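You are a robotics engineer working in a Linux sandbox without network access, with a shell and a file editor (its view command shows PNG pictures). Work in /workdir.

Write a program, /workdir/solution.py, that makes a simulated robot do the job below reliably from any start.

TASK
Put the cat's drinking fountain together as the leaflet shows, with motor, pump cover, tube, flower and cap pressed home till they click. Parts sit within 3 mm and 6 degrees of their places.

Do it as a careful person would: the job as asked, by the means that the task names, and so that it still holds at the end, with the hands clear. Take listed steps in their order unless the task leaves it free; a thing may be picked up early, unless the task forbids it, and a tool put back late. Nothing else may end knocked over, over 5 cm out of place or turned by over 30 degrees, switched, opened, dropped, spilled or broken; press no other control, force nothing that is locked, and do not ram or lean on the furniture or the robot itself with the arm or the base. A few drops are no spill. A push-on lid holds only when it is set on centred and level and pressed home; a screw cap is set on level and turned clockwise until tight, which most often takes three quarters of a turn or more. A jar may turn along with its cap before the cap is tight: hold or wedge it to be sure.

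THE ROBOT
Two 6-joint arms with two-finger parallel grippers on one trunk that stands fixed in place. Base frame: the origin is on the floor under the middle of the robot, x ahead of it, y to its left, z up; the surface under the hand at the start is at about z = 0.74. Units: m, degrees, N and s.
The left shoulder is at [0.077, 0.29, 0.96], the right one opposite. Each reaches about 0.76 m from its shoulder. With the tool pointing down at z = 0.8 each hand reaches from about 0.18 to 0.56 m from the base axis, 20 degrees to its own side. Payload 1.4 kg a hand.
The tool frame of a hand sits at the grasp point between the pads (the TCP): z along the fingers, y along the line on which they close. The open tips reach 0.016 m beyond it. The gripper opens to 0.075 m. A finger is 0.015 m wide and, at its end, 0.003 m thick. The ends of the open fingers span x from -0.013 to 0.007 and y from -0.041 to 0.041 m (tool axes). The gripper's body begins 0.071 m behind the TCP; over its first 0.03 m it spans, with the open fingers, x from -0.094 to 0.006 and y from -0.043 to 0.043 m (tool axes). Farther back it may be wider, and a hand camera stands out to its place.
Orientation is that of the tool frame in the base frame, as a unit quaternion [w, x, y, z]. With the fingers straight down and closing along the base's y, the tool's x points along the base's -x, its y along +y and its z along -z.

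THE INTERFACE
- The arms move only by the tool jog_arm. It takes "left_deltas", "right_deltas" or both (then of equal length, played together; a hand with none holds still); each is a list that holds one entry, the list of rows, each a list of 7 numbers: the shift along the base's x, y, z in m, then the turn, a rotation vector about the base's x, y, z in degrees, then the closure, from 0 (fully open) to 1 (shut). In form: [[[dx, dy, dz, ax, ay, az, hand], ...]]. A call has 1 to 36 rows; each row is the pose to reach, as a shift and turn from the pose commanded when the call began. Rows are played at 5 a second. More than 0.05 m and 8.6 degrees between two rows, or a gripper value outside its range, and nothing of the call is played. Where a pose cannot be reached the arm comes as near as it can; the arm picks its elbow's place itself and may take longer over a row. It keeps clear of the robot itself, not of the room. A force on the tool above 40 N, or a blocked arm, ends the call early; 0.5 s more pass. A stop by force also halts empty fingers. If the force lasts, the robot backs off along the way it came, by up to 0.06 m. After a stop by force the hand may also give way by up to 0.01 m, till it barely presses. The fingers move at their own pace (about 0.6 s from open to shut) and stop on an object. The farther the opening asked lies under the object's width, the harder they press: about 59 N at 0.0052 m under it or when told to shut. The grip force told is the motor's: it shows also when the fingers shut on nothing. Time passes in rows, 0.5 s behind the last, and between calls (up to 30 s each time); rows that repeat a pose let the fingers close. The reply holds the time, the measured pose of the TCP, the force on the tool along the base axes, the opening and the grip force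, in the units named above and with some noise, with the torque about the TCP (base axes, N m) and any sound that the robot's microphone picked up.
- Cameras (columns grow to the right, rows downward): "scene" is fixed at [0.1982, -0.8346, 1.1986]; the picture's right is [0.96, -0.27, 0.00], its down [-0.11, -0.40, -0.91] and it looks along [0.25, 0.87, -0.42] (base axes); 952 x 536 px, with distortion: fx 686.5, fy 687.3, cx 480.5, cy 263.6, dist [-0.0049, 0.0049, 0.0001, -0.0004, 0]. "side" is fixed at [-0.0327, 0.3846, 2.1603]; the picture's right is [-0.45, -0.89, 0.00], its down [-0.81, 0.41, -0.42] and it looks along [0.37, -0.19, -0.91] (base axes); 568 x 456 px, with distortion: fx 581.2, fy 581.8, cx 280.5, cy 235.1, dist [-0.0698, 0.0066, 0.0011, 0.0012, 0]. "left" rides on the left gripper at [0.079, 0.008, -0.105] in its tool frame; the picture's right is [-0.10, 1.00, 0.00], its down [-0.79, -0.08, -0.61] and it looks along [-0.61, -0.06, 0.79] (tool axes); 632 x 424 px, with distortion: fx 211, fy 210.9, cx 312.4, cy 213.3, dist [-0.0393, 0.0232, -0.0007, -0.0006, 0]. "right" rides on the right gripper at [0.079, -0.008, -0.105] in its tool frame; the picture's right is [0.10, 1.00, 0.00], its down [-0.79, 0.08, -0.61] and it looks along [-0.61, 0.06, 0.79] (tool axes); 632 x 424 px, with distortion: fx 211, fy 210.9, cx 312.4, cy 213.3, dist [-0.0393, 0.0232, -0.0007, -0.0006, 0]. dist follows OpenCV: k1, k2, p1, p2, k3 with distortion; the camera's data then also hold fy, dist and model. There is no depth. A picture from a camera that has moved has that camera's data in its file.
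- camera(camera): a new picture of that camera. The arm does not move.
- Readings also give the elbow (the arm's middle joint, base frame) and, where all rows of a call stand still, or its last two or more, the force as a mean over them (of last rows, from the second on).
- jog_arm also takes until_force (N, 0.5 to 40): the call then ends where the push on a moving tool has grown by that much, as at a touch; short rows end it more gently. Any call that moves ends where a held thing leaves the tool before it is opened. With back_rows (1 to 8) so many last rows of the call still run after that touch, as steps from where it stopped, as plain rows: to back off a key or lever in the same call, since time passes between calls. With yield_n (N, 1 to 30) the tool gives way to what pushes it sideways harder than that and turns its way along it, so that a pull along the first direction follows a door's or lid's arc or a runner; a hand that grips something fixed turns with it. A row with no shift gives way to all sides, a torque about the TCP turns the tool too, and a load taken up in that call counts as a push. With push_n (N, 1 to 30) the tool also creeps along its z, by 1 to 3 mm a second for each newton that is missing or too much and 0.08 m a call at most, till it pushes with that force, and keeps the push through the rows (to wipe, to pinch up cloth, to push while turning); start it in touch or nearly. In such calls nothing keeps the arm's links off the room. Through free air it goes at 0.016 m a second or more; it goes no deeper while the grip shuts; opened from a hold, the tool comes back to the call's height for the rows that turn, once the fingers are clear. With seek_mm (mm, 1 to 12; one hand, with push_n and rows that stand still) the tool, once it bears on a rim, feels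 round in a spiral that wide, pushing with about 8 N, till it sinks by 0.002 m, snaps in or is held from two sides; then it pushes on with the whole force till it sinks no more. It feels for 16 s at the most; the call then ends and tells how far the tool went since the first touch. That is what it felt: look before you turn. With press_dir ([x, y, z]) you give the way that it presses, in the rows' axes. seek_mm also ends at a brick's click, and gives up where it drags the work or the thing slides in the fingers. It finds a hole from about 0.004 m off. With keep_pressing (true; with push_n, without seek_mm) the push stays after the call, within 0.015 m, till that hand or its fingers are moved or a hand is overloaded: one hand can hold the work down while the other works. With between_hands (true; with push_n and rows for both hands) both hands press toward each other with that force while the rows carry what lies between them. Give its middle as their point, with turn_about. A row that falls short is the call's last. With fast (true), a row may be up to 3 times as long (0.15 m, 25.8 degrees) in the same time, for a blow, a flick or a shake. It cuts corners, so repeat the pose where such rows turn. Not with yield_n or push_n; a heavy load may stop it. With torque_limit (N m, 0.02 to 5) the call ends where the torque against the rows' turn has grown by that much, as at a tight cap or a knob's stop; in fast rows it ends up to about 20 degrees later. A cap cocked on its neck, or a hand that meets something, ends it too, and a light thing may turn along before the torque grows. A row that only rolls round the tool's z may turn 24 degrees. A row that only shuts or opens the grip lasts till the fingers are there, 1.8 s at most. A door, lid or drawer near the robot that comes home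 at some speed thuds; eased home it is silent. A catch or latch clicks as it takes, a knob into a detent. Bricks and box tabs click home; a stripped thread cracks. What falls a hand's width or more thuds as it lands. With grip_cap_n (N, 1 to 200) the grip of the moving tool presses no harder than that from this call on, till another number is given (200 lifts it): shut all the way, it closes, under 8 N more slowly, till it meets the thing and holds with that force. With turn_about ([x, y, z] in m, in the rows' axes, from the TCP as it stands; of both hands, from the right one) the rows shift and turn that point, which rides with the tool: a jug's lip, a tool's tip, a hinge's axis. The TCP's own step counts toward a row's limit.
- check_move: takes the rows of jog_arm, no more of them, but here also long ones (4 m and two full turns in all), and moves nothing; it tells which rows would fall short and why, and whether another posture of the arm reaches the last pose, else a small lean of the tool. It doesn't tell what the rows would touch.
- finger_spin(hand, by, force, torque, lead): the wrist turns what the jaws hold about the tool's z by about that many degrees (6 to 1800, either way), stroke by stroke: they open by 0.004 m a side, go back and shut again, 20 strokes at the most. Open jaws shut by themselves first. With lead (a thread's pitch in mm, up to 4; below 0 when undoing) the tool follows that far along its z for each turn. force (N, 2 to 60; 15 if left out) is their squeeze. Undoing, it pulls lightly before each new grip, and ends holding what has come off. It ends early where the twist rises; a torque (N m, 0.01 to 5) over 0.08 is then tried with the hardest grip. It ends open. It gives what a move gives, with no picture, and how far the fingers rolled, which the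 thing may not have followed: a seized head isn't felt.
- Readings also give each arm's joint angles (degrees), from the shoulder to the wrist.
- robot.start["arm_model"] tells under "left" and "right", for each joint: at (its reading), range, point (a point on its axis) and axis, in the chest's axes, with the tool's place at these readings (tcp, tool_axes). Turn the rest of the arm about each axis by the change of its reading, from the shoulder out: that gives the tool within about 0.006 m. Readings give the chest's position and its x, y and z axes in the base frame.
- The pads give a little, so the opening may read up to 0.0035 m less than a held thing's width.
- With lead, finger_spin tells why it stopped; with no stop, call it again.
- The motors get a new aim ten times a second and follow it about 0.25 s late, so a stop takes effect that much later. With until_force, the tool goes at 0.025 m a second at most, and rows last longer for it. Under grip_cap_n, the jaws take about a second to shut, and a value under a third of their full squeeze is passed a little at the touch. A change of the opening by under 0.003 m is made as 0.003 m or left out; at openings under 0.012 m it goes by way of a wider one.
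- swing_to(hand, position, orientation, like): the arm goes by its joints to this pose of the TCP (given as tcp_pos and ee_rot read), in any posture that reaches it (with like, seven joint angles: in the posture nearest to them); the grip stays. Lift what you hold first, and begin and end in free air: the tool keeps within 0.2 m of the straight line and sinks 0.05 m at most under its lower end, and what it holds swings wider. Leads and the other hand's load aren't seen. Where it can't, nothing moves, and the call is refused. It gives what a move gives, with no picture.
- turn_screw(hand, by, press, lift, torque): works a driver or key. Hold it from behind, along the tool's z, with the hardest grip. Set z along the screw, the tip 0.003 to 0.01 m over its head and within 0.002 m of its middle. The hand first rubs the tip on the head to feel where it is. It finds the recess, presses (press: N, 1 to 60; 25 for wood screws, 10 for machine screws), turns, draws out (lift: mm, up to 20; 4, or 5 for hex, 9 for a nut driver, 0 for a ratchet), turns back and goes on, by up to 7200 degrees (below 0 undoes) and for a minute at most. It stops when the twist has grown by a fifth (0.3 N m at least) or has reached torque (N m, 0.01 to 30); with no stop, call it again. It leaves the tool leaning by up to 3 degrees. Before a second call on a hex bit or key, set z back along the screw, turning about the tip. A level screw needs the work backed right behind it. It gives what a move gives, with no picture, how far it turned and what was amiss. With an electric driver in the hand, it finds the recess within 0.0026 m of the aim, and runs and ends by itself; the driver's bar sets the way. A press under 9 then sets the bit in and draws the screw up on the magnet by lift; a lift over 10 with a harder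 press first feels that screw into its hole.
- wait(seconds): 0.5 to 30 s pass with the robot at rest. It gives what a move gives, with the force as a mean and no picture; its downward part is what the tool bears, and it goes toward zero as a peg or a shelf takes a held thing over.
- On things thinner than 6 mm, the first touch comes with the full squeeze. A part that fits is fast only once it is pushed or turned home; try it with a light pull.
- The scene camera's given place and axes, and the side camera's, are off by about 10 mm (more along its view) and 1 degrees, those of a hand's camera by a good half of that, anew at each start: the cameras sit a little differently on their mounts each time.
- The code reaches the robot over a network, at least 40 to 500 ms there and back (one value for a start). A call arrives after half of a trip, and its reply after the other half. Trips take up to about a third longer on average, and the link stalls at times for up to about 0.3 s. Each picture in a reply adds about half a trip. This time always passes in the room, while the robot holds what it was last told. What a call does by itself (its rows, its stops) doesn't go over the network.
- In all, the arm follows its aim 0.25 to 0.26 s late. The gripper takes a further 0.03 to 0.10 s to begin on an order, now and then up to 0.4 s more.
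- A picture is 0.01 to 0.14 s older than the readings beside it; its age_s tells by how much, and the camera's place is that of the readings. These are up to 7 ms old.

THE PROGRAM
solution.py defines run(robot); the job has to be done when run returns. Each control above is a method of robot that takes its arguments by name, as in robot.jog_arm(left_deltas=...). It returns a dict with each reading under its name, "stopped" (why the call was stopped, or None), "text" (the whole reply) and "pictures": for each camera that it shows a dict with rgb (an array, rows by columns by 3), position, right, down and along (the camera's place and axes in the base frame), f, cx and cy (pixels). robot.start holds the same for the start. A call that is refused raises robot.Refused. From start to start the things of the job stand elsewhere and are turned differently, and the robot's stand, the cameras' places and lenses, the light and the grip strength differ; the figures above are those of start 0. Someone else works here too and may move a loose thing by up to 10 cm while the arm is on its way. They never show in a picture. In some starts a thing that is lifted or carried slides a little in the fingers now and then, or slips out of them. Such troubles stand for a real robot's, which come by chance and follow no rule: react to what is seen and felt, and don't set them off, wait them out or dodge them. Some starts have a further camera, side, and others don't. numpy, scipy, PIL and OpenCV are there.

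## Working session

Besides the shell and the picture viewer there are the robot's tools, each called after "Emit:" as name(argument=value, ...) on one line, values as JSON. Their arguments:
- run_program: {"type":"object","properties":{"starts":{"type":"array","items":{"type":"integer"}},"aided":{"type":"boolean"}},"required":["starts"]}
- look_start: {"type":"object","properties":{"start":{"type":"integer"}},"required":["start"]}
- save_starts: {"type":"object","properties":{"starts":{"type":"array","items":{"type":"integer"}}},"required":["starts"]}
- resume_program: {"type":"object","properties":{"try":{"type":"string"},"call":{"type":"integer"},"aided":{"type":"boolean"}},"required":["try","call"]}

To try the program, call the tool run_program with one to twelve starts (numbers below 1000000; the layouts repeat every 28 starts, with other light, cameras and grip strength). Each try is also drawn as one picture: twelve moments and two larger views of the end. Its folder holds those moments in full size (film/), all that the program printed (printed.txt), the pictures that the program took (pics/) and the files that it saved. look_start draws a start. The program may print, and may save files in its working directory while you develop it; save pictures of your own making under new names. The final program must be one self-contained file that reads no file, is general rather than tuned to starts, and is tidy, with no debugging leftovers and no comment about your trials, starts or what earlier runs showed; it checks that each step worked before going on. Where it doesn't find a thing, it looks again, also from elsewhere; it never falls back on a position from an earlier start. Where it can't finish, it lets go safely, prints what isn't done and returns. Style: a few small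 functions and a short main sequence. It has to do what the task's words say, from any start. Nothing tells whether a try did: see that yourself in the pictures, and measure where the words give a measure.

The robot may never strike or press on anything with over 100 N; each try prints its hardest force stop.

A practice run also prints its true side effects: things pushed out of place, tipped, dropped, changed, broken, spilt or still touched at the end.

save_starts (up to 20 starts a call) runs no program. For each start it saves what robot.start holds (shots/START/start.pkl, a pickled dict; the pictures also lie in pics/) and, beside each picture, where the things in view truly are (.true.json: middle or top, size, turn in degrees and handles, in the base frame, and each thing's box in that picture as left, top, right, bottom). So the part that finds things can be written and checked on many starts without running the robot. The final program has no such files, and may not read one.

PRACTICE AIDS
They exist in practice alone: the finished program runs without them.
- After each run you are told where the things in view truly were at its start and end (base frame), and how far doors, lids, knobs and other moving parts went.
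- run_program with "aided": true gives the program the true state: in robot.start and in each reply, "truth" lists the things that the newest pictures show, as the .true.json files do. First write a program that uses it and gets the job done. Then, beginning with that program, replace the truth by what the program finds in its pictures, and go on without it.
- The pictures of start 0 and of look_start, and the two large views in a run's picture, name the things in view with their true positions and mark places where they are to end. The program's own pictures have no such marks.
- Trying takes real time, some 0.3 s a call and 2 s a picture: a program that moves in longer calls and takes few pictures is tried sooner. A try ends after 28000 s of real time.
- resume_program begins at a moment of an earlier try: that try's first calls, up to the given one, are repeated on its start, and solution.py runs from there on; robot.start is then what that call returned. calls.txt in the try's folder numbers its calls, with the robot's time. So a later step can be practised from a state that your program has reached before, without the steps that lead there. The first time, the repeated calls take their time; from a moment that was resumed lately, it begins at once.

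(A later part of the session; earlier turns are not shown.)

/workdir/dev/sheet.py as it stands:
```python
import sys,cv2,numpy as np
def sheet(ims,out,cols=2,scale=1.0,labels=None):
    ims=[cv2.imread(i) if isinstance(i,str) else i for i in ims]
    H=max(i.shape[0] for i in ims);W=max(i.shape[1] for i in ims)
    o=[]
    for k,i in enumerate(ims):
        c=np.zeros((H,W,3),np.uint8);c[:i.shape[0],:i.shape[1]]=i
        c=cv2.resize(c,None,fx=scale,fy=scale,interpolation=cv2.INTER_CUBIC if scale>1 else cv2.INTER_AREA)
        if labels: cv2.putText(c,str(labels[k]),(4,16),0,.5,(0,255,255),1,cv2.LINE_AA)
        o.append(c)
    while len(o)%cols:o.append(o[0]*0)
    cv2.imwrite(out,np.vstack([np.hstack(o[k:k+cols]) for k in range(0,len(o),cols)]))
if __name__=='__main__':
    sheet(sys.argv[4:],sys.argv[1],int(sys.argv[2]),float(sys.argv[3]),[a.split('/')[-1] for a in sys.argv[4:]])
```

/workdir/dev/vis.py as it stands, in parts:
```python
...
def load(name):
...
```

Emit:
run_program(starts=[0,1,2,3,4,5,6,7,8,9,10,11], aided=true)

```text
start 0: the program ran to its end; ended at 36 s after 27 calls; force stops 0; side effects: none; picture: runs/011_start0/film.png
truly, at the start (base frame, m): fountain basin middle [0.52, 0.05, 0.775], turned -90.0 degrees; pump rotor middle [0.636, 0.119, 0.754], turned 79.0 degrees; pump sleeve middle [0.489, 0.197, 0.756], turned -97.0 degrees; level float middle [0.482, -0.12, 0.749], turned -40.0 degrees; mineral cartridge middle [0.341, -0.027, 0.761], turned 1.0 degrees; filter holder middle [0.574, 0.446, 0.753], turned -144.0 degrees; carbon filter middle [0.435, -0.208, 0.748], turned 116.0 degrees; carbon filter middle [0.553, -0.124, 0.748], turned -37.0 degrees; carbon filter middle [0.626, -0.1, 0.748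], turned -101.0 degrees; carbon filter middle [0.564, 0.198, 0.748], turned -6.0 degrees; drinking dish middle [0.588, -0.277, 0.757], turned -87.0 degrees; pump motor middle [0.37, 0.048, 0.755], turned -117.0 degrees; pump cover middle [0.408, 0.2, 0.757], turned 132.0 degrees; riser tube middle [0.406, 0.377, 0.752], turned 44.0 degrees; flower spout middle [0.447, -0.331, 0.753], turned -103.0 degrees; bubbler cap middle [0.37, -0.353, 0.748], turned -128.0 degrees
truly, at the end (base frame, m): fountain basin middle [0.52, 0.05, 0.775], turned -90.0 degrees; pump rotor middle [0.636, 0.119, 0.754], turned 79.0 degrees; pump sleeve middle [0.489, 0.197, 0.756], turned -97.0 degrees; level float middle [0.482, -0.12, 0.749], turned -40.0 degrees; mineral cartridge middle [0.341, -0.027, 0.761], turned 1.0 degrees; filter holder middle [0.574, 0.446, 0.753], turned -144.0 degrees; carbon filter middle [0.435, -0.208, 0.748], turned 116.0 degrees; carbon filter middle [0.553, -0.124, 0.748], turned -37.0 degrees; carbon filter middle [0.626, -0.1, 0.748], turned -101.0 degrees; carbon filter middle [0.564, 0.198, 0.748], turned -6.0 degrees; drinking dish middle [0.588, -0.277, 0.757], turned -87.0 degrees; pump motor middle [0.37, 0.048, 0.755], turned -117.0 degrees; pump cover middle [0.408, 0.2, 0.757], turned 132.0 degrees; riser tube middle [0.406, 0.377, 0.752], turned 44.0 degrees; flower spout middle [0.447, -0.331, 0.753], turned -103.0 degrees; bubbler cap middle [0.37, -0.353, 0.748], turned -128.0 degrees
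21.57130265235901

start 1: the program ran to its end; ended at 38 s after 27 calls; force stops 0; side effects: none; picture: runs/011_start1/film.png
truly, at the start (base frame, m): fountain basin middle [0.591, -0.098, 0.775], turned -86.0 degrees; pump rotor middle [0.466, 0.194, 0.754], turned 13.0 degrees; pump sleeve middle [0.546, 0.046, 0.756], turned -98.0 degrees; level float middle [0.458, -0.404, 0.749], turned 106.0 degrees; mineral cartridge middle [0.451, -0.139, 0.761], turned 44.0 degrees; filter holder middle [0.595, 0.19, 0.753], turned -90.0 degrees; carbon filter middle [0.528, -0.262, 0.748], turned -79.0 degrees; carbon filter middle [0.462, -0.299, 0.748], turned 75.0 degrees; carbon filter middle [0.662, -0.256, 0.748], turned -154.0 degrees; carbon filter middle [0.636, 0.054, 0.748], turned 6.0 degrees; drinking dish middle [0.605, -0.39, 0.757], turned -93.0 degrees; pump motor middle [0.447, 0.076, 0.755], turned -152.0 degrees; pump cover middle [0.453, -0.048, 0.757], turned -61.0 degrees; riser tube middle [0.463, 0.301, 0.752], turned -4.0 degrees; flower spout middle [0.463, -0.492, 0.753], turned 137.0 degrees; bubbler cap middle [0.461, -0.224, 0.748], turned -98.0 degrees
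truly, at the end (base frame, m): fountain basin middle [0.591, -0.098, 0.775], turned -86.0 degrees; pump rotor middle [0.466, 0.194, 0.754], turned 13.0 degrees; pump sleeve middle [0.546, 0.046, 0.756], turned -98.0 degrees; level float middle [0.458, -0.404, 0.749], turned 106.0 degrees; mineral cartridge middle [0.451, -0.139, 0.761], turned 44.0 degrees; filter holder middle [0.595, 0.19, 0.753], turned -90.0 degrees; carbon filter middle [0.528, -0.262, 0.748], turned -79.0 degrees; carbon filter middle [0.462, -0.299, 0.748], turned 75.0 degrees; carbon filter middle [0.662, -0.256, 0.748], turned -154.0 degrees; carbon filter middle [0.636, 0.054, 0.748], turned 6.0 degrees; drinking dish middle [0.605, -0.39, 0.757], turned -93.0 degrees; pump motor middle [0.447, 0.076, 0.755], turned -152.0 degrees; pump cover middle [0.453, -0.048, 0.757], turned -61.0 degrees; riser tube middle [0.463, 0.301, 0.752], turned -4.0 degrees; flower spout middle [0.463, -0.492, 0.753], turned 137.0 degrees; bubbler cap middle [0.461, -0.224, 0.748], turned -98.0 degrees
21.909428596496582

start 2: the program ran to its end; ended at 38 s after 27 calls; force stops 0; side effects: none; picture: runs/011_start2/film.png
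truly, at the start (base frame, m): fountain basin middle [0.558, -0.034, 0.775], turned -94.0 degrees; pump rotor middle [0.375, 0.11, 0.754], turned -36.0 degrees; pump sleeve middle [0.506, 0.117, 0.756], turned -50.0 degrees; level float middle [0.389, 0.052, 0.749], turned 39.0 degrees; mineral cartridge middle [0.391, -0.053, 0.761], turned -22.0 degrees; filter holder middle [0.638, 0.303, 0.753], turned 89.0 degrees; carbon filter middle [0.457, -0.16, 0.748], turned 100.0 degrees; carbon filter middle [0.583, -0.17, 0.748], turned -171.0 degrees; carbon filter middle [0.499, -0.277, 0.748], turned -88.0 degrees; carbon filter middle [0.612, 0.106, 0.748], turned -46.0 degrees; drinking dish middle [0.591, -0.422, 0.757], turned 0.0 degrees; pump motor middle [0.387, -0.12, 0.755], turned -157.0 degrees; pump cover middle [0.415, 0.21, 0.757], turned 131.0 degrees; riser tube middle [0.454, 0.294, 0.752], turned -157.0 degrees; flower spout middle [0.422, -0.349, 0.753], turned 59.0 degrees; bubbler cap middle [0.366, -0.21, 0.748], turned 119.0 degrees
truly, at the end (base frame, m): fountain basin middle [0.558, -0.034, 0.775], turned -94.0 degrees; pump rotor middle [0.375, 0.11, 0.754], turned -36.0 degrees; pump sleeve middle [0.506, 0.117, 0.756], turned -50.0 degrees; level float middle [0.389, 0.052, 0.749], turned 39.0 degrees; mineral cartridge middle [0.391, -0.053, 0.761], turned -22.0 degrees; filter holder middle [0.638, 0.303, 0.753], turned 89.0 degrees; carbon filter middle [0.457, -0.16, 0.748], turned 100.0 degrees; carbon filter middle [0.583, -0.17, 0.748], turned -171.0 degrees; carbon filter middle [0.499, -0.277, 0.748], turned -88.0 degrees; carbon filter middle [0.612, 0.106, 0.748], turned -46.0 degrees; drinking dish middle [0.591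, -0.422, 0.757], turned 0.0 degrees; pump motor middle [0.387, -0.12, 0.755], turned -157.0 degrees; pump cover middle [0.415, 0.21, 0.757], turned 131.0 degrees; riser tube middle [0.454, 0.294, 0.752], turned -157.0 degrees; flower spout middle [0.422, -0.349, 0.753], turned 59.0 degrees; bubbler cap middle [0.366, -0.21, 0.748], turned 119.0 degrees
26.451924800872803

start 3: the program ran to its end; ended at 36 s after 27 calls; force stops 0; side effects: none; picture: runs/011_start3/film.png
truly, at the start (base frame, m): fountain basin middle [0.587, 0.04, 0.775], turned -84.0 degrees; pump rotor middle [0.464, 0.454, 0.754], turned 142.0 degrees; pump sleeve middle [0.596, 0.231, 0.756], turned 24.0 degrees; level float middle [0.53, 0.161, 0.749], turned 53.0 degrees; mineral cartridge middle [0.479, -0.114, 0.761], turned -117.0 degrees; filter holder middle [0.597, 0.417, 0.753], turned -104.0 degrees; carbon filter middle [0.44, 0.004, 0.748], turned -31.0 degrees; carbon filter middle [0.78, -0.214, 0.748], turned -7.0 degrees; carbon filter middle [0.567, -0.092, 0.748], turned -102.0 degrees; carbon filter middle [0.45, 0.159, 0.748], turned 106.0 degrees; drinking dish middle [0.611, -0.22, 0.757], turned -87.0 degrees; pump motor middle [0.474, 0.23, 0.755], turned 68.0 degrees; pump cover middle [0.423, 0.375, 0.757], turned -58.0 degrees; riser tube middle [0.67, 0.224, 0.752], turned -59.0 degrees; flower spout middle [0.449, -0.305, 0.753], turned 172.0 degrees; bubbler cap middle [0.51, -0.393, 0.748], turned 48.0 degrees
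truly, at the end (base frame, m): fountain basin middle [0.587, 0.04, 0.775], turned -84.0 degrees; pump rotor middle [0.464, 0.454, 0.754], turned 142.0 degrees; pump sleeve middle [0.596, 0.231, 0.756], turned 24.0 degrees; level float middle [0.53, 0.161, 0.749], turned 53.0 degrees; mineral cartridge middle [0.479, -0.114, 0.761], turned -117.0 degrees; filter holder middle [0.597, 0.417, 0.753], turned -104.0 degrees; carbon filter middle [0.44, 0.004, 0.748], turned -31.0 degrees; carbon filter middle [0.78, -0.214, 0.748], turned -7.0 degrees; carbon filter middle [0.567, -0.092, 0.748], turned -102.0 degrees; carbon filter middle [0.45, 0.159, 0.748], turned 106.0 degrees; drinking dish middle [0.611, -0.22, 0.757], turned -87.0 degrees; pump motor middle [0.474, 0.23, 0.755], turned 68.0 degrees; pump cover middle [0.423, 0.375, 0.757], turned -58.0 degrees; riser tube middle [0.67, 0.224, 0.752], turned -59.0 degrees; flower spout middle [0.449, -0.305, 0.753], turned 172.0 degrees; bubbler cap middle [0.51, -0.393, 0.748], turned 48.0 degrees
21.05187702178955

start 4: the program ran to its end; ended at 35 s after 27 calls; force stops 0; side effects: none; picture: runs/011_start4/film.png
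truly, at the start (base frame, m): fountain basin middle [0.589, -0.003, 0.775], turned 105.0 degrees; pump rotor middle [0.654, 0.157, 0.754], turned 105.0 degrees; pump sleeve middle [0.461, 0.365, 0.756], turned -21.0 degrees; level float middle [0.486, 0.212, 0.749], turned -45.0 degrees; mineral cartridge middle [0.536, -0.153, 0.761], turned 76.0 degrees; filter holder middle [0.677, 0.347, 0.753], turned -30.0 degrees; carbon filter middle [0.546, -0.36, 0.748], turned -90.0 degrees; carbon filter middle [0.54, -0.24, 0.748], turned -11.0 degrees; carbon filter middle [0.594, 0.155, 0.748], turned 102.0 degrees; carbon filter middle [0.465, -0.151, 0.748], turned 71.0 degrees; drinking dish middle [0.688, -0.346, 0.757], turned 89.0 degrees; pump motor middle [0.504, 0.15, 0.755], turned -97.0 degrees; pump cover middle [0.5, 0.278, 0.757], turned -3.0 degrees; riser tube middle [0.425, 0.292, 0.752], turned 174.0 degrees; flower spout middle [0.456, -0.235, 0.753], turned -118.0 degrees; bubbler cap middle [0.474, -0.367, 0.748], turned -135.0 degrees
truly, at the end (base frame, m): fountain basin middle [0.589, -0.003, 0.775], turned 105.0 degrees; pump rotor middle [0.654, 0.157, 0.754], turned 105.0 degrees; pump sleeve middle [0.461, 0.365, 0.756], turned -21.0 degrees; level float middle [0.486, 0.212, 0.749], turned -45.0 degrees; mineral cartridge middle [0.536, -0.153, 0.761], turned 76.0 degrees; filter holder middle [0.677, 0.347, 0.753], turned -30.0 degrees; carbon filter middle [0.546, -0.36, 0.748], turned -90.0 degrees; carbon filter middle [0.54, -0.24, 0.748], turned -11.0 degrees; carbon filter middle [0.594, 0.155, 0.748], turned 102.0 degrees; carbon filter middle [0.465, -0.151, 0.748], turned 71.0 degrees; drinking dish middle [0.688, -0.346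, 0.757], turned 89.0 degrees; pump motor middle [0.504, 0.15, 0.755], turned -97.0 degrees; pump cover middle [0.5, 0.278, 0.757], turned -3.0 degrees; riser tube middle [0.425, 0.292, 0.752], turned 174.0 degrees; flower spout middle [0.456, -0.235, 0.753], turned -118.0 degrees; bubbler cap middle [0.474, -0.367, 0.748], turned -135.0 degrees
24.016685009002686

start 5: the program ran to its end; ended at 45 s after 27 calls; force stops 0; side effects: none; picture: runs/011_start5/film.png
truly, at the start (base frame, m): fountain basin middle [0.517, 0.021, 0.775], turned -98.0 degrees; pump rotor middle [0.37, 0.472, 0.754], turned 122.0 degrees; pump sleeve middle [0.391, 0.178, 0.756], turned 96.0 degrees; level float middle [0.6, 0.162, 0.749], turned 53.0 degrees; mineral cartridge middle [0.39, -0.031, 0.761], turned -62.0 degrees; filter holder middle [0.55, 0.353, 0.753], turned -97.0 degrees; carbon filter middle [0.488, 0.161, 0.748], turned -41.0 degrees; carbon filter middle [0.413, -0.299, 0.748], turned 120.0 degrees; carbon filter middle [0.577, -0.113, 0.748], turned 124.0 degrees; carbon filter middle [0.373, 0.029, 0.748], turned -103.0 degrees; drinking dish middle [0.545, -0.24, 0.757], turned -90.0 degrees; pump motor middle [0.344, 0.106, 0.755], turned -173.0 degrees; pump cover middle [0.41, 0.396, 0.757], turned 27.0 degrees; riser tube middle [0.395, 0.254, 0.752], turned 58.0 degrees; flower spout middle [0.379, -0.124, 0.753], turned -123.0 degrees; bubbler cap middle [0.506, -0.113, 0.748], turned 171.0 degrees
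truly, at the end (base frame, m): fountain basin middle [0.517, 0.021, 0.775], turned -98.0 degrees; pump rotor middle [0.37, 0.472, 0.754], turned 122.0 degrees; pump sleeve middle [0.391, 0.178, 0.756], turned 96.0 degrees; level float middle [0.6, 0.162, 0.749], turned 53.0 degrees; mineral cartridge middle [0.39, -0.031, 0.761], turned -62.0 degrees; filter holder middle [0.55, 0.353, 0.753], turned -97.0 degrees; carbon filter middle [0.488, 0.161, 0.748], turned -41.0 degrees; carbon filter middle [0.413, -0.299, 0.748], turned 120.0 degrees; carbon filter middle [0.577, -0.113, 0.748], turned 124.0 degrees; carbon filter middle [0.373, 0.029, 0.748], turned -103.0 degrees; drinking dish middle [0.545, -0.24, 0.757], turned -90.0 degrees; pump motor middle [0.344, 0.106, 0.755], turned -173.0 degrees; pump cover middle [0.41, 0.396, 0.757], turned 27.0 degrees; riser tube middle [0.395, 0.254, 0.752], turned 58.0 degrees; flower spout middle [0.379, -0.124, 0.753], turned -123.0 degrees; bubbler cap middle [0.506, -0.113, 0.748], turned 171.0 degrees
25.25434970855713

start 6: the program ran to its end; ended at 35 s after 27 calls; force stops 0; side effects: none; picture: runs/011_start6/film.png
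truly, at the start (base frame, m): fountain basin middle [0.512, -0.069, 0.775], turned -94.0 degrees; pump rotor middle [0.449, 0.189, 0.754], turned 19.0 degrees; pump sleeve middle [0.363, -0.041, 0.756], turned -48.0 degrees; level float middle [0.382, 0.052, 0.749], turned 54.0 degrees; mineral cartridge middle [0.403, -0.235, 0.761], turned 96.0 degrees; filter holder middle [0.574, 0.274, 0.753], turned 95.0 degrees; carbon filter middle [0.474, -0.216, 0.748], turned 24.0 degrees; carbon filter middle [0.51, -0.299, 0.748], turned -134.0 degrees; carbon filter middle [0.593, -0.242, 0.748], turned 161.0 degrees; carbon filter middle [0.623, 0.072, 0.748], turned -25.0 degrees; drinking dish middle [0.689, -0.407, 0.757], turned -8.0 degrees; pump motor middle [0.387, 0.187, 0.755], turned -155.0 degrees; pump cover middle [0.467, 0.087, 0.757], turned 163.0 degrees; riser tube middle [0.522, 0.12, 0.752], turned 91.0 degrees; flower spout middle [0.426, -0.353, 0.753], turned -63.0 degrees; bubbler cap middle [0.34, -0.253, 0.748], turned -3.0 degrees
truly, at the end (base frame, m): fountain basin middle [0.512, -0.069, 0.775], turned -94.0 degrees; pump rotor middle [0.449, 0.189, 0.754], turned 19.0 degrees; pump sleeve middle [0.363, -0.041, 0.756], turned -48.0 degrees; level float middle [0.382, 0.052, 0.749], turned 54.0 degrees; mineral cartridge middle [0.403, -0.235, 0.761], turned 96.0 degrees; filter holder middle [0.574, 0.274, 0.753], turned 95.0 degrees; carbon filter middle [0.474, -0.216, 0.748], turned 24.0 degrees; carbon filter middle [0.51, -0.299, 0.748], turned -134.0 degrees; carbon filter middle [0.593, -0.242, 0.748], turned 161.0 degrees; carbon filter middle [0.623, 0.072, 0.748], turned -25.0 degrees; drinking dish middle [0.689,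 -0.407, 0.757], turned -8.0 degrees; pump motor middle [0.387, 0.187, 0.755], turned -155.0 degrees; pump cover middle [0.467, 0.087, 0.757], turned 163.0 degrees; riser tube middle [0.522, 0.12, 0.752], turned 91.0 degrees; flower spout middle [0.426, -0.353, 0.753], turned -63.0 degrees; bubbler cap middle [0.34, -0.253, 0.748], turned -3.0 degrees
24.8286190032959

start 7: the program ran to its end; ended at 31 s after 27 calls; force stops 0; side effects: none; picture: runs/011_start7/film.png
truly, at the start (base frame, m): fountain basin middle [0.539, 0.021, 0.775], turned -86.0 degrees; pump rotor middle [0.381, 0.366, 0.754], turned -100.0 degrees; pump sleeve middle [0.395, 0.299, 0.756], turned 122.0 degrees; level float middle [0.399, 0.193, 0.749], turned -80.0 degrees; mineral cartridge middle [0.525, -0.152, 0.761], turned -118.0 degrees; filter holder middle [0.599, 0.382, 0.753], turned 175.0 degrees; carbon filter middle [0.38, 0.035, 0.748], turned -123.0 degrees; carbon filter middle [0.392, -0.416, 0.748], turned -78.0 degrees; carbon filter middle [0.387, -0.111, 0.748], turned -76.0 degrees; carbon filter middle [0.597, 0.237, 0.748], turned -169.0 degrees; drinking dish middle [0.537, -0.403, 0.757], turned -159.0 degrees; pump motor middle [0.426, 0.141, 0.755], turned -91.0 degrees; pump cover middle [0.462, 0.431, 0.757], turned 33.0 degrees; riser tube middle [0.484, 0.171, 0.752], turned -82.0 degrees; flower spout middle [0.364, -0.252, 0.753], turned -137.0 degrees; bubbler cap middle [0.498, -0.205, 0.748], turned 61.0 degrees
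truly, at the end (base frame, m): fountain basin middle [0.539, 0.021, 0.775], turned -86.0 degrees; pump rotor middle [0.381, 0.366, 0.754], turned -100.0 degrees; pump sleeve middle [0.395, 0.299, 0.756], turned 122.0 degrees; level float middle [0.399, 0.193, 0.749], turned -80.0 degrees; mineral cartridge middle [0.525, -0.152, 0.761], turned -118.0 degrees; filter holder middle [0.599, 0.382, 0.753], turned 175.0 degrees; carbon filter middle [0.38, 0.035, 0.748], turned -123.0 degrees; carbon filter middle [0.392, -0.416, 0.748], turned -78.0 degrees; carbon filter middle [0.387, -0.111, 0.748], turned -76.0 degrees; carbon filter middle [0.597, 0.237, 0.748], turned -169.0 degrees; drinking dish middle [0.537, -0.403, 0.757], turned -159.0 degrees; pump motor middle [0.426, 0.141, 0.755], turned -91.0 degrees; pump cover middle [0.462, 0.431, 0.757], turned 33.0 degrees; riser tube middle [0.484, 0.171, 0.752], turned -82.0 degrees; flower spout middle [0.364, -0.252, 0.753], turned -137.0 degrees; bubbler cap middle [0.498, -0.205, 0.748], turned 61.0 degrees
23.075024127960205

start 8: the program ran to its end; ended at 42 s after 27 calls; force stops 0; side effects: none; picture: runs/011_start8/film.png
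truly, at the start (base frame, m): fountain basin middle [0.497, 0.046, 0.775], turned -5.0 degrees; pump rotor middle [0.533, 0.225, 0.754], turned -85.0 degrees; pump sleeve middle [0.6, 0.194, 0.756], turned 14.0 degrees; level float middle [0.503, -0.448, 0.749], turned -81.0 degrees; mineral cartridge middle [0.558, -0.125, 0.761], turned -35.0 degrees; filter holder middle [0.646, 0.345, 0.753], turned -10.0 degrees; carbon filter middle [0.488, -0.129, 0.748], turned 94.0 degrees; carbon filter middle [0.386, -0.432, 0.748], turned -79.0 degrees; carbon filter middle [0.633, -0.013, 0.748], turned -85.0 degrees; carbon filter middle [0.432, 0.199, 0.748], turned 33.0 degrees; drinking dish middle [0.654, -0.334, 0.757], turned -160.0 degrees; pump motor middle [0.389, 0.41, 0.755], turned 126.0 degrees; pump cover middle [0.358, -0.049, 0.757], turned 171.0 degrees; riser tube middle [0.436, 0.312, 0.752], turned 12.0 degrees; flower spout middle [0.432, -0.224, 0.753], turned 34.0 degrees; bubbler cap middle [0.589, -0.199, 0.748], turned 24.0 degrees
truly, at the end (base frame, m): fountain basin middle [0.497, 0.046, 0.775], turned -5.0 degrees; pump rotor middle [0.533, 0.225, 0.754], turned -85.0 degrees; pump sleeve middle [0.6, 0.194, 0.756], turned 14.0 degrees; level float middle [0.503, -0.448, 0.749], turned -81.0 degrees; mineral cartridge middle [0.558, -0.125, 0.761], turned -35.0 degrees; filter holder middle [0.646, 0.345, 0.753], turned -10.0 degrees; carbon filter middle [0.488, -0.129, 0.748], turned 94.0 degrees; carbon filter middle [0.386, -0.432, 0.748], turned -79.0 degrees; carbon filter middle [0.633, -0.013, 0.748], turned -85.0 degrees; carbon filter middle [0.432, 0.199, 0.748], turned 33.0 degrees; drinking dish middle [0.654, -0.334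, 0.757], turned -160.0 degrees; pump motor middle [0.389, 0.41, 0.755], turned 126.0 degrees; pump cover middle [0.358, -0.049, 0.757], turned 171.0 degrees; riser tube middle [0.436, 0.312, 0.752], turned 12.0 degrees; flower spout middle [0.432, -0.224, 0.753], turned 34.0 degrees; bubbler cap middle [0.589, -0.199, 0.748], turned 24.0 degrees
26.311177730560303

start 9: the program ran to its end; ended at 29 s after 27 calls; force stops 0; side effects: none; picture: runs/011_start9/film.png
truly, at the start (base frame, m): fountain basin middle [0.553, 0.016, 0.775], turned -94.0 degrees; pump rotor middle [0.401, 0.221, 0.754], turned -15.0 degrees; pump sleeve middle [0.404, 0.345, 0.756], turned 90.0 degrees; level float middle [0.558, -0.299, 0.749], turned -119.0 degrees; mineral cartridge middle [0.484, -0.273, 0.761], turned -107.0 degrees; filter holder middle [0.545, 0.29, 0.753], turned -90.0 degrees; carbon filter middle [0.604, -0.211, 0.748], turned -173.0 degrees; carbon filter middle [0.546, -0.133, 0.748], turned -43.0 degrees; carbon filter middle [0.406, 0.01, 0.748], turned -145.0 degrees; carbon filter middle [0.571, 0.16, 0.748], turned -108.0 degrees; drinking dish middle [0.702, -0.363, 0.757], turned 177.0 degrees; pump motor middle [0.389, 0.125, 0.755], turned 88.0 degrees; pump cover middle [0.399, 0.453, 0.757], turned 19.0 degrees; riser tube middle [0.557, 0.425, 0.752], turned -1.0 degrees; flower spout middle [0.453, -0.373, 0.753], turned -178.0 degrees; bubbler cap middle [0.462, -0.132, 0.748], turned 115.0 degrees
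truly, at the end (base frame, m): fountain basin middle [0.553, 0.016, 0.775], turned -94.0 degrees; pump rotor middle [0.401, 0.221, 0.754], turned -15.0 degrees; pump sleeve middle [0.404, 0.345, 0.756], turned 90.0 degrees; level float middle [0.558, -0.299, 0.749], turned -119.0 degrees; mineral cartridge middle [0.484, -0.273, 0.761], turned -107.0 degrees; filter holder middle [0.545, 0.29, 0.753], turned -90.0 degrees; carbon filter middle [0.604, -0.211, 0.748], turned -173.0 degrees; carbon filter middle [0.546, -0.133, 0.748], turned -43.0 degrees; carbon filter middle [0.406, 0.01, 0.748], turned -145.0 degrees; carbon filter middle [0.571, 0.16, 0.748], turned -108.0 degrees; drinking dish middle [0.702, -0.363, 0.757], turned 177.0 degrees; pump motor middle [0.389, 0.125, 0.755], turned 88.0 degrees; pump cover middle [0.399, 0.453, 0.757], turned 19.0 degrees; riser tube middle [0.557, 0.425, 0.752], turned -1.0 degrees; flower spout middle [0.453, -0.373, 0.753], turned -178.0 degrees; bubbler cap middle [0.462, -0.132, 0.748], turned 115.0 degrees
22.685003995895386

start 10: the program ran to its end; ended at 38 s after 27 calls; force stops 0; side effects: none; picture: runs/011_start10/film.png
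truly, at the start (base frame, m): fountain basin middle [0.625, -0.003, 0.775], turned -97.0 degrees; pump rotor middle [0.485, 0.304, 0.754], turned 71.0 degrees; pump sleeve middle [0.681, 0.155, 0.756], turned 82.0 degrees; level float middle [0.473, 0.181, 0.749], turned 41.0 degrees; mineral cartridge middle [0.475, -0.359, 0.761], turned -180.0 degrees; filter holder middle [0.761, 0.337, 0.753], turned 84.0 degrees; carbon filter middle [0.565, -0.194, 0.748], turned -116.0 degrees; carbon filter middle [0.691, -0.182, 0.748], turned -97.0 degrees; carbon filter middle [0.475, -0.437, 0.748], turned -62.0 degrees; carbon filter middle [0.486, -0.018, 0.748], turned 179.0 degrees; drinking dish middle [0.696, -0.311, 0.757], turned 90.0 degrees; pump motor middle [0.535, 0.142, 0.755], turned 153.0 degrees; pump cover middle [0.583, 0.232, 0.757], turned 118.0 degrees; riser tube middle [0.559, 0.393, 0.752], turned 24.0 degrees; flower spout middle [0.543, -0.338, 0.753], turned -46.0 degrees; bubbler cap middle [0.451, -0.227, 0.748], turned -89.0 degrees
truly, at the end (base frame, m): fountain basin middle [0.625, -0.003, 0.775], turned -97.0 degrees; pump rotor middle [0.485, 0.304, 0.754], turned 71.0 degrees; pump sleeve middle [0.681, 0.155, 0.756], turned 82.0 degrees; level float middle [0.473, 0.181, 0.749], turned 41.0 degrees; mineral cartridge middle [0.475, -0.359, 0.761], turned -180.0 degrees; filter holder middle [0.761, 0.337, 0.753], turned 84.0 degrees; carbon filter middle [0.565, -0.194, 0.748], turned -116.0 degrees; carbon filter middle [0.691, -0.182, 0.748], turned -97.0 degrees; carbon filter middle [0.475, -0.437, 0.748], turned -62.0 degrees; carbon filter middle [0.486, -0.018, 0.748], turned 179.0 degrees; drinking dish middle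 [0.696, -0.311, 0.757], turned 90.0 degrees; pump motor middle [0.535, 0.142, 0.755], turned 153.0 degrees; pump cover middle [0.583, 0.232, 0.757], turned 118.0 degrees; riser tube middle [0.559, 0.393, 0.752], turned 24.0 degrees; flower spout middle [0.543, -0.338, 0.753], turned -46.0 degrees; bubbler cap middle [0.451, -0.227, 0.748], turned -89.0 degrees
25.815377473831177

start 11: the program ran to its end; ended at 36 s after 27 calls; force stops 0; side effects: none; picture: runs/011_start11/film.png
truly, at the start (base frame, m): fountain basin middle [0.572, -0.105, 0.775], turned -91.0 degrees; pump rotor middle [0.45, 0.274, 0.754], turned 96.0 degrees; pump sleeve middle [0.524, 0.022, 0.756], turned -179.0 degrees; level float middle [0.564, -0.327, 0.749], turned -173.0 degrees; mineral cartridge middle [0.457, 0.026, 0.761], turned 164.0 degrees; filter holder middle [0.657, 0.275, 0.753], turned -14.0 degrees; carbon filter middle [0.675, -0.276, 0.748], turned 104.0 degrees; carbon filter middle [0.497, -0.263, 0.748], turned -113.0 degrees; carbon filter middle [0.427, -0.248, 0.748], turned 168.0 degrees; carbon filter middle [0.426, -0.149, 0.748], turned 109.0 degrees; drinking dish middle [0.739, -0.44, 0.757], turned 9.0 degrees; pump motor middle [0.492, 0.144, 0.755], turned 44.0 degrees; pump cover middle [0.63, 0.073, 0.757], turned 43.0 degrees; riser tube middle [0.556, 0.118, 0.752], turned 80.0 degrees; flower spout middle [0.497, -0.575, 0.753], turned -97.0 degrees; bubbler cap middle [0.507, -0.458, 0.748], turned -98.0 degrees
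truly, at the end (base frame, m): fountain basin middle [0.572, -0.105, 0.775], turned -91.0 degrees; pump rotor middle [0.45, 0.274, 0.754], turned 96.0 degrees; pump sleeve middle [0.524, 0.022, 0.756], turned -179.0 degrees; level float middle [0.564, -0.327, 0.749], turned -173.0 degrees; mineral cartridge middle [0.457, 0.026, 0.761], turned 164.0 degrees; filter holder middle [0.657, 0.275, 0.753], turned -14.0 degrees; carbon filter middle [0.675, -0.276, 0.748], turned 104.0 degrees; carbon filter middle [0.497, -0.263, 0.748], turned -113.0 degrees; carbon filter middle [0.427, -0.248, 0.748], turned 168.0 degrees; carbon filter middle [0.426, -0.149, 0.748], turned 109.0 degrees; drinking dish middle [0.739, -0.44, 0.757], turned 9.0 degrees; pump motor middle [0.492, 0.144, 0.755], turned 44.0 degrees; pump cover middle [0.63, 0.073, 0.757], turned 43.0 degrees; riser tube middle [0.556, 0.118, 0.752], turned 80.0 degrees; flower spout middle [0.497, -0.575, 0.753], turned -97.0 degrees; bubbler cap middle [0.507, -0.458, 0.748], turned -98.0 degrees
25.942207098007202
```

```bash
cd /workdir; ls -l --time-style=full-iso dev/s*.pkl | awk '{print $7,$9}' | sort; python - <<'E'
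import pickle
for i in range(12):
    L=pickle.load(open(f'dev/s{i}.pkl','rb'))
    lf=[t for e in L for t in e['o'].get('truth',[]) if 'leaf' in t['name']]
    print(i,lf[:1],{t['name'] for e in L for t in e['o'].get('truth',[])}-{t['name'] for t in L[0]['o']['truth']})
print(open('runs/011_start3/calls.txt').read()[:600])
E
ls runs/011_start3/pics | head -40 | tr '\n' ' '; python dev/sheet.py v/a.png 3 1 runs/011_start3/pics/0[0-9][1-9]_*t.png runs/011_start3/pics/0[1-9]0_*t.png
```

```text
01:49:44.025003353 dev/s7.pkl
01:49:44.993003388 dev/s10.pkl
01:49:45.729003415 dev/s6.pkl
01:49:47.025003463 dev/s11.pkl
01:49:57.001003827 dev/s9.pkl
01:49:58.773003892 dev/s4.pkl
01:49:58.861003895 dev/s2.pkl
01:50:00.961003972 dev/s8.pkl
01:50:10.245004311 dev/s3.pkl
01:50:10.833004333 dev/s0.pkl
01:50:11.117004343 dev/s1.pkl
01:50:11.973004375 dev/s5.pkl
0 [] set()
1 [] set()
2 [] set()
3 [] set()
4 [] set()
5 [] set()
6 [] set()
7 [] set()
8 [] set()
9 [] set()
10 [] set()
11 [] set()
1 2.1 s jog_arm
2 4.4 s jog_arm
3 4.7 s camera
4 7.0 s jog_arm
5 7.2 s camera
6 9.4 s jog_arm
7 9.7 s camera
8 11.5 s jog_arm
9 11.8 s camera
10 14.2 s jog_arm
11 14.5 s camera
12 16.7 s jog_arm
13 17.0 s camera
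14 19.2 s jog_arm
15 20.6 s jog_arm
16 20.9 s camera
17 23.2 s jog_arm
18 23.4 s camera
19 25.7 s jog_arm
20 25.9 s camera
21 28.0 s jog_arm
22 28.2 s camera
23 30.7 s jog_arm
24 30.9 s camera
25 33.2 s jog_arm
26 33.5 s camera
27 35.7 s jog_arm

000_left.json 000_left.png 000_right.json 000_right.png 000_scene.json 000_scene.png 000_side.json 000_side.png 003_left.json 003_left.png 006_left.json 006_left.png 008_left.json 008_left.png 010_left.json 010_left.png 013_left.json 013_left.png 015_left.json 015_left.png 019_right.json 019_right.png 021_right.json 021_right.png 024_right.json 024_right.png 026_right.json 026_right.png 028_right.json 028_right.png 031_right.json 031_right.png 
```

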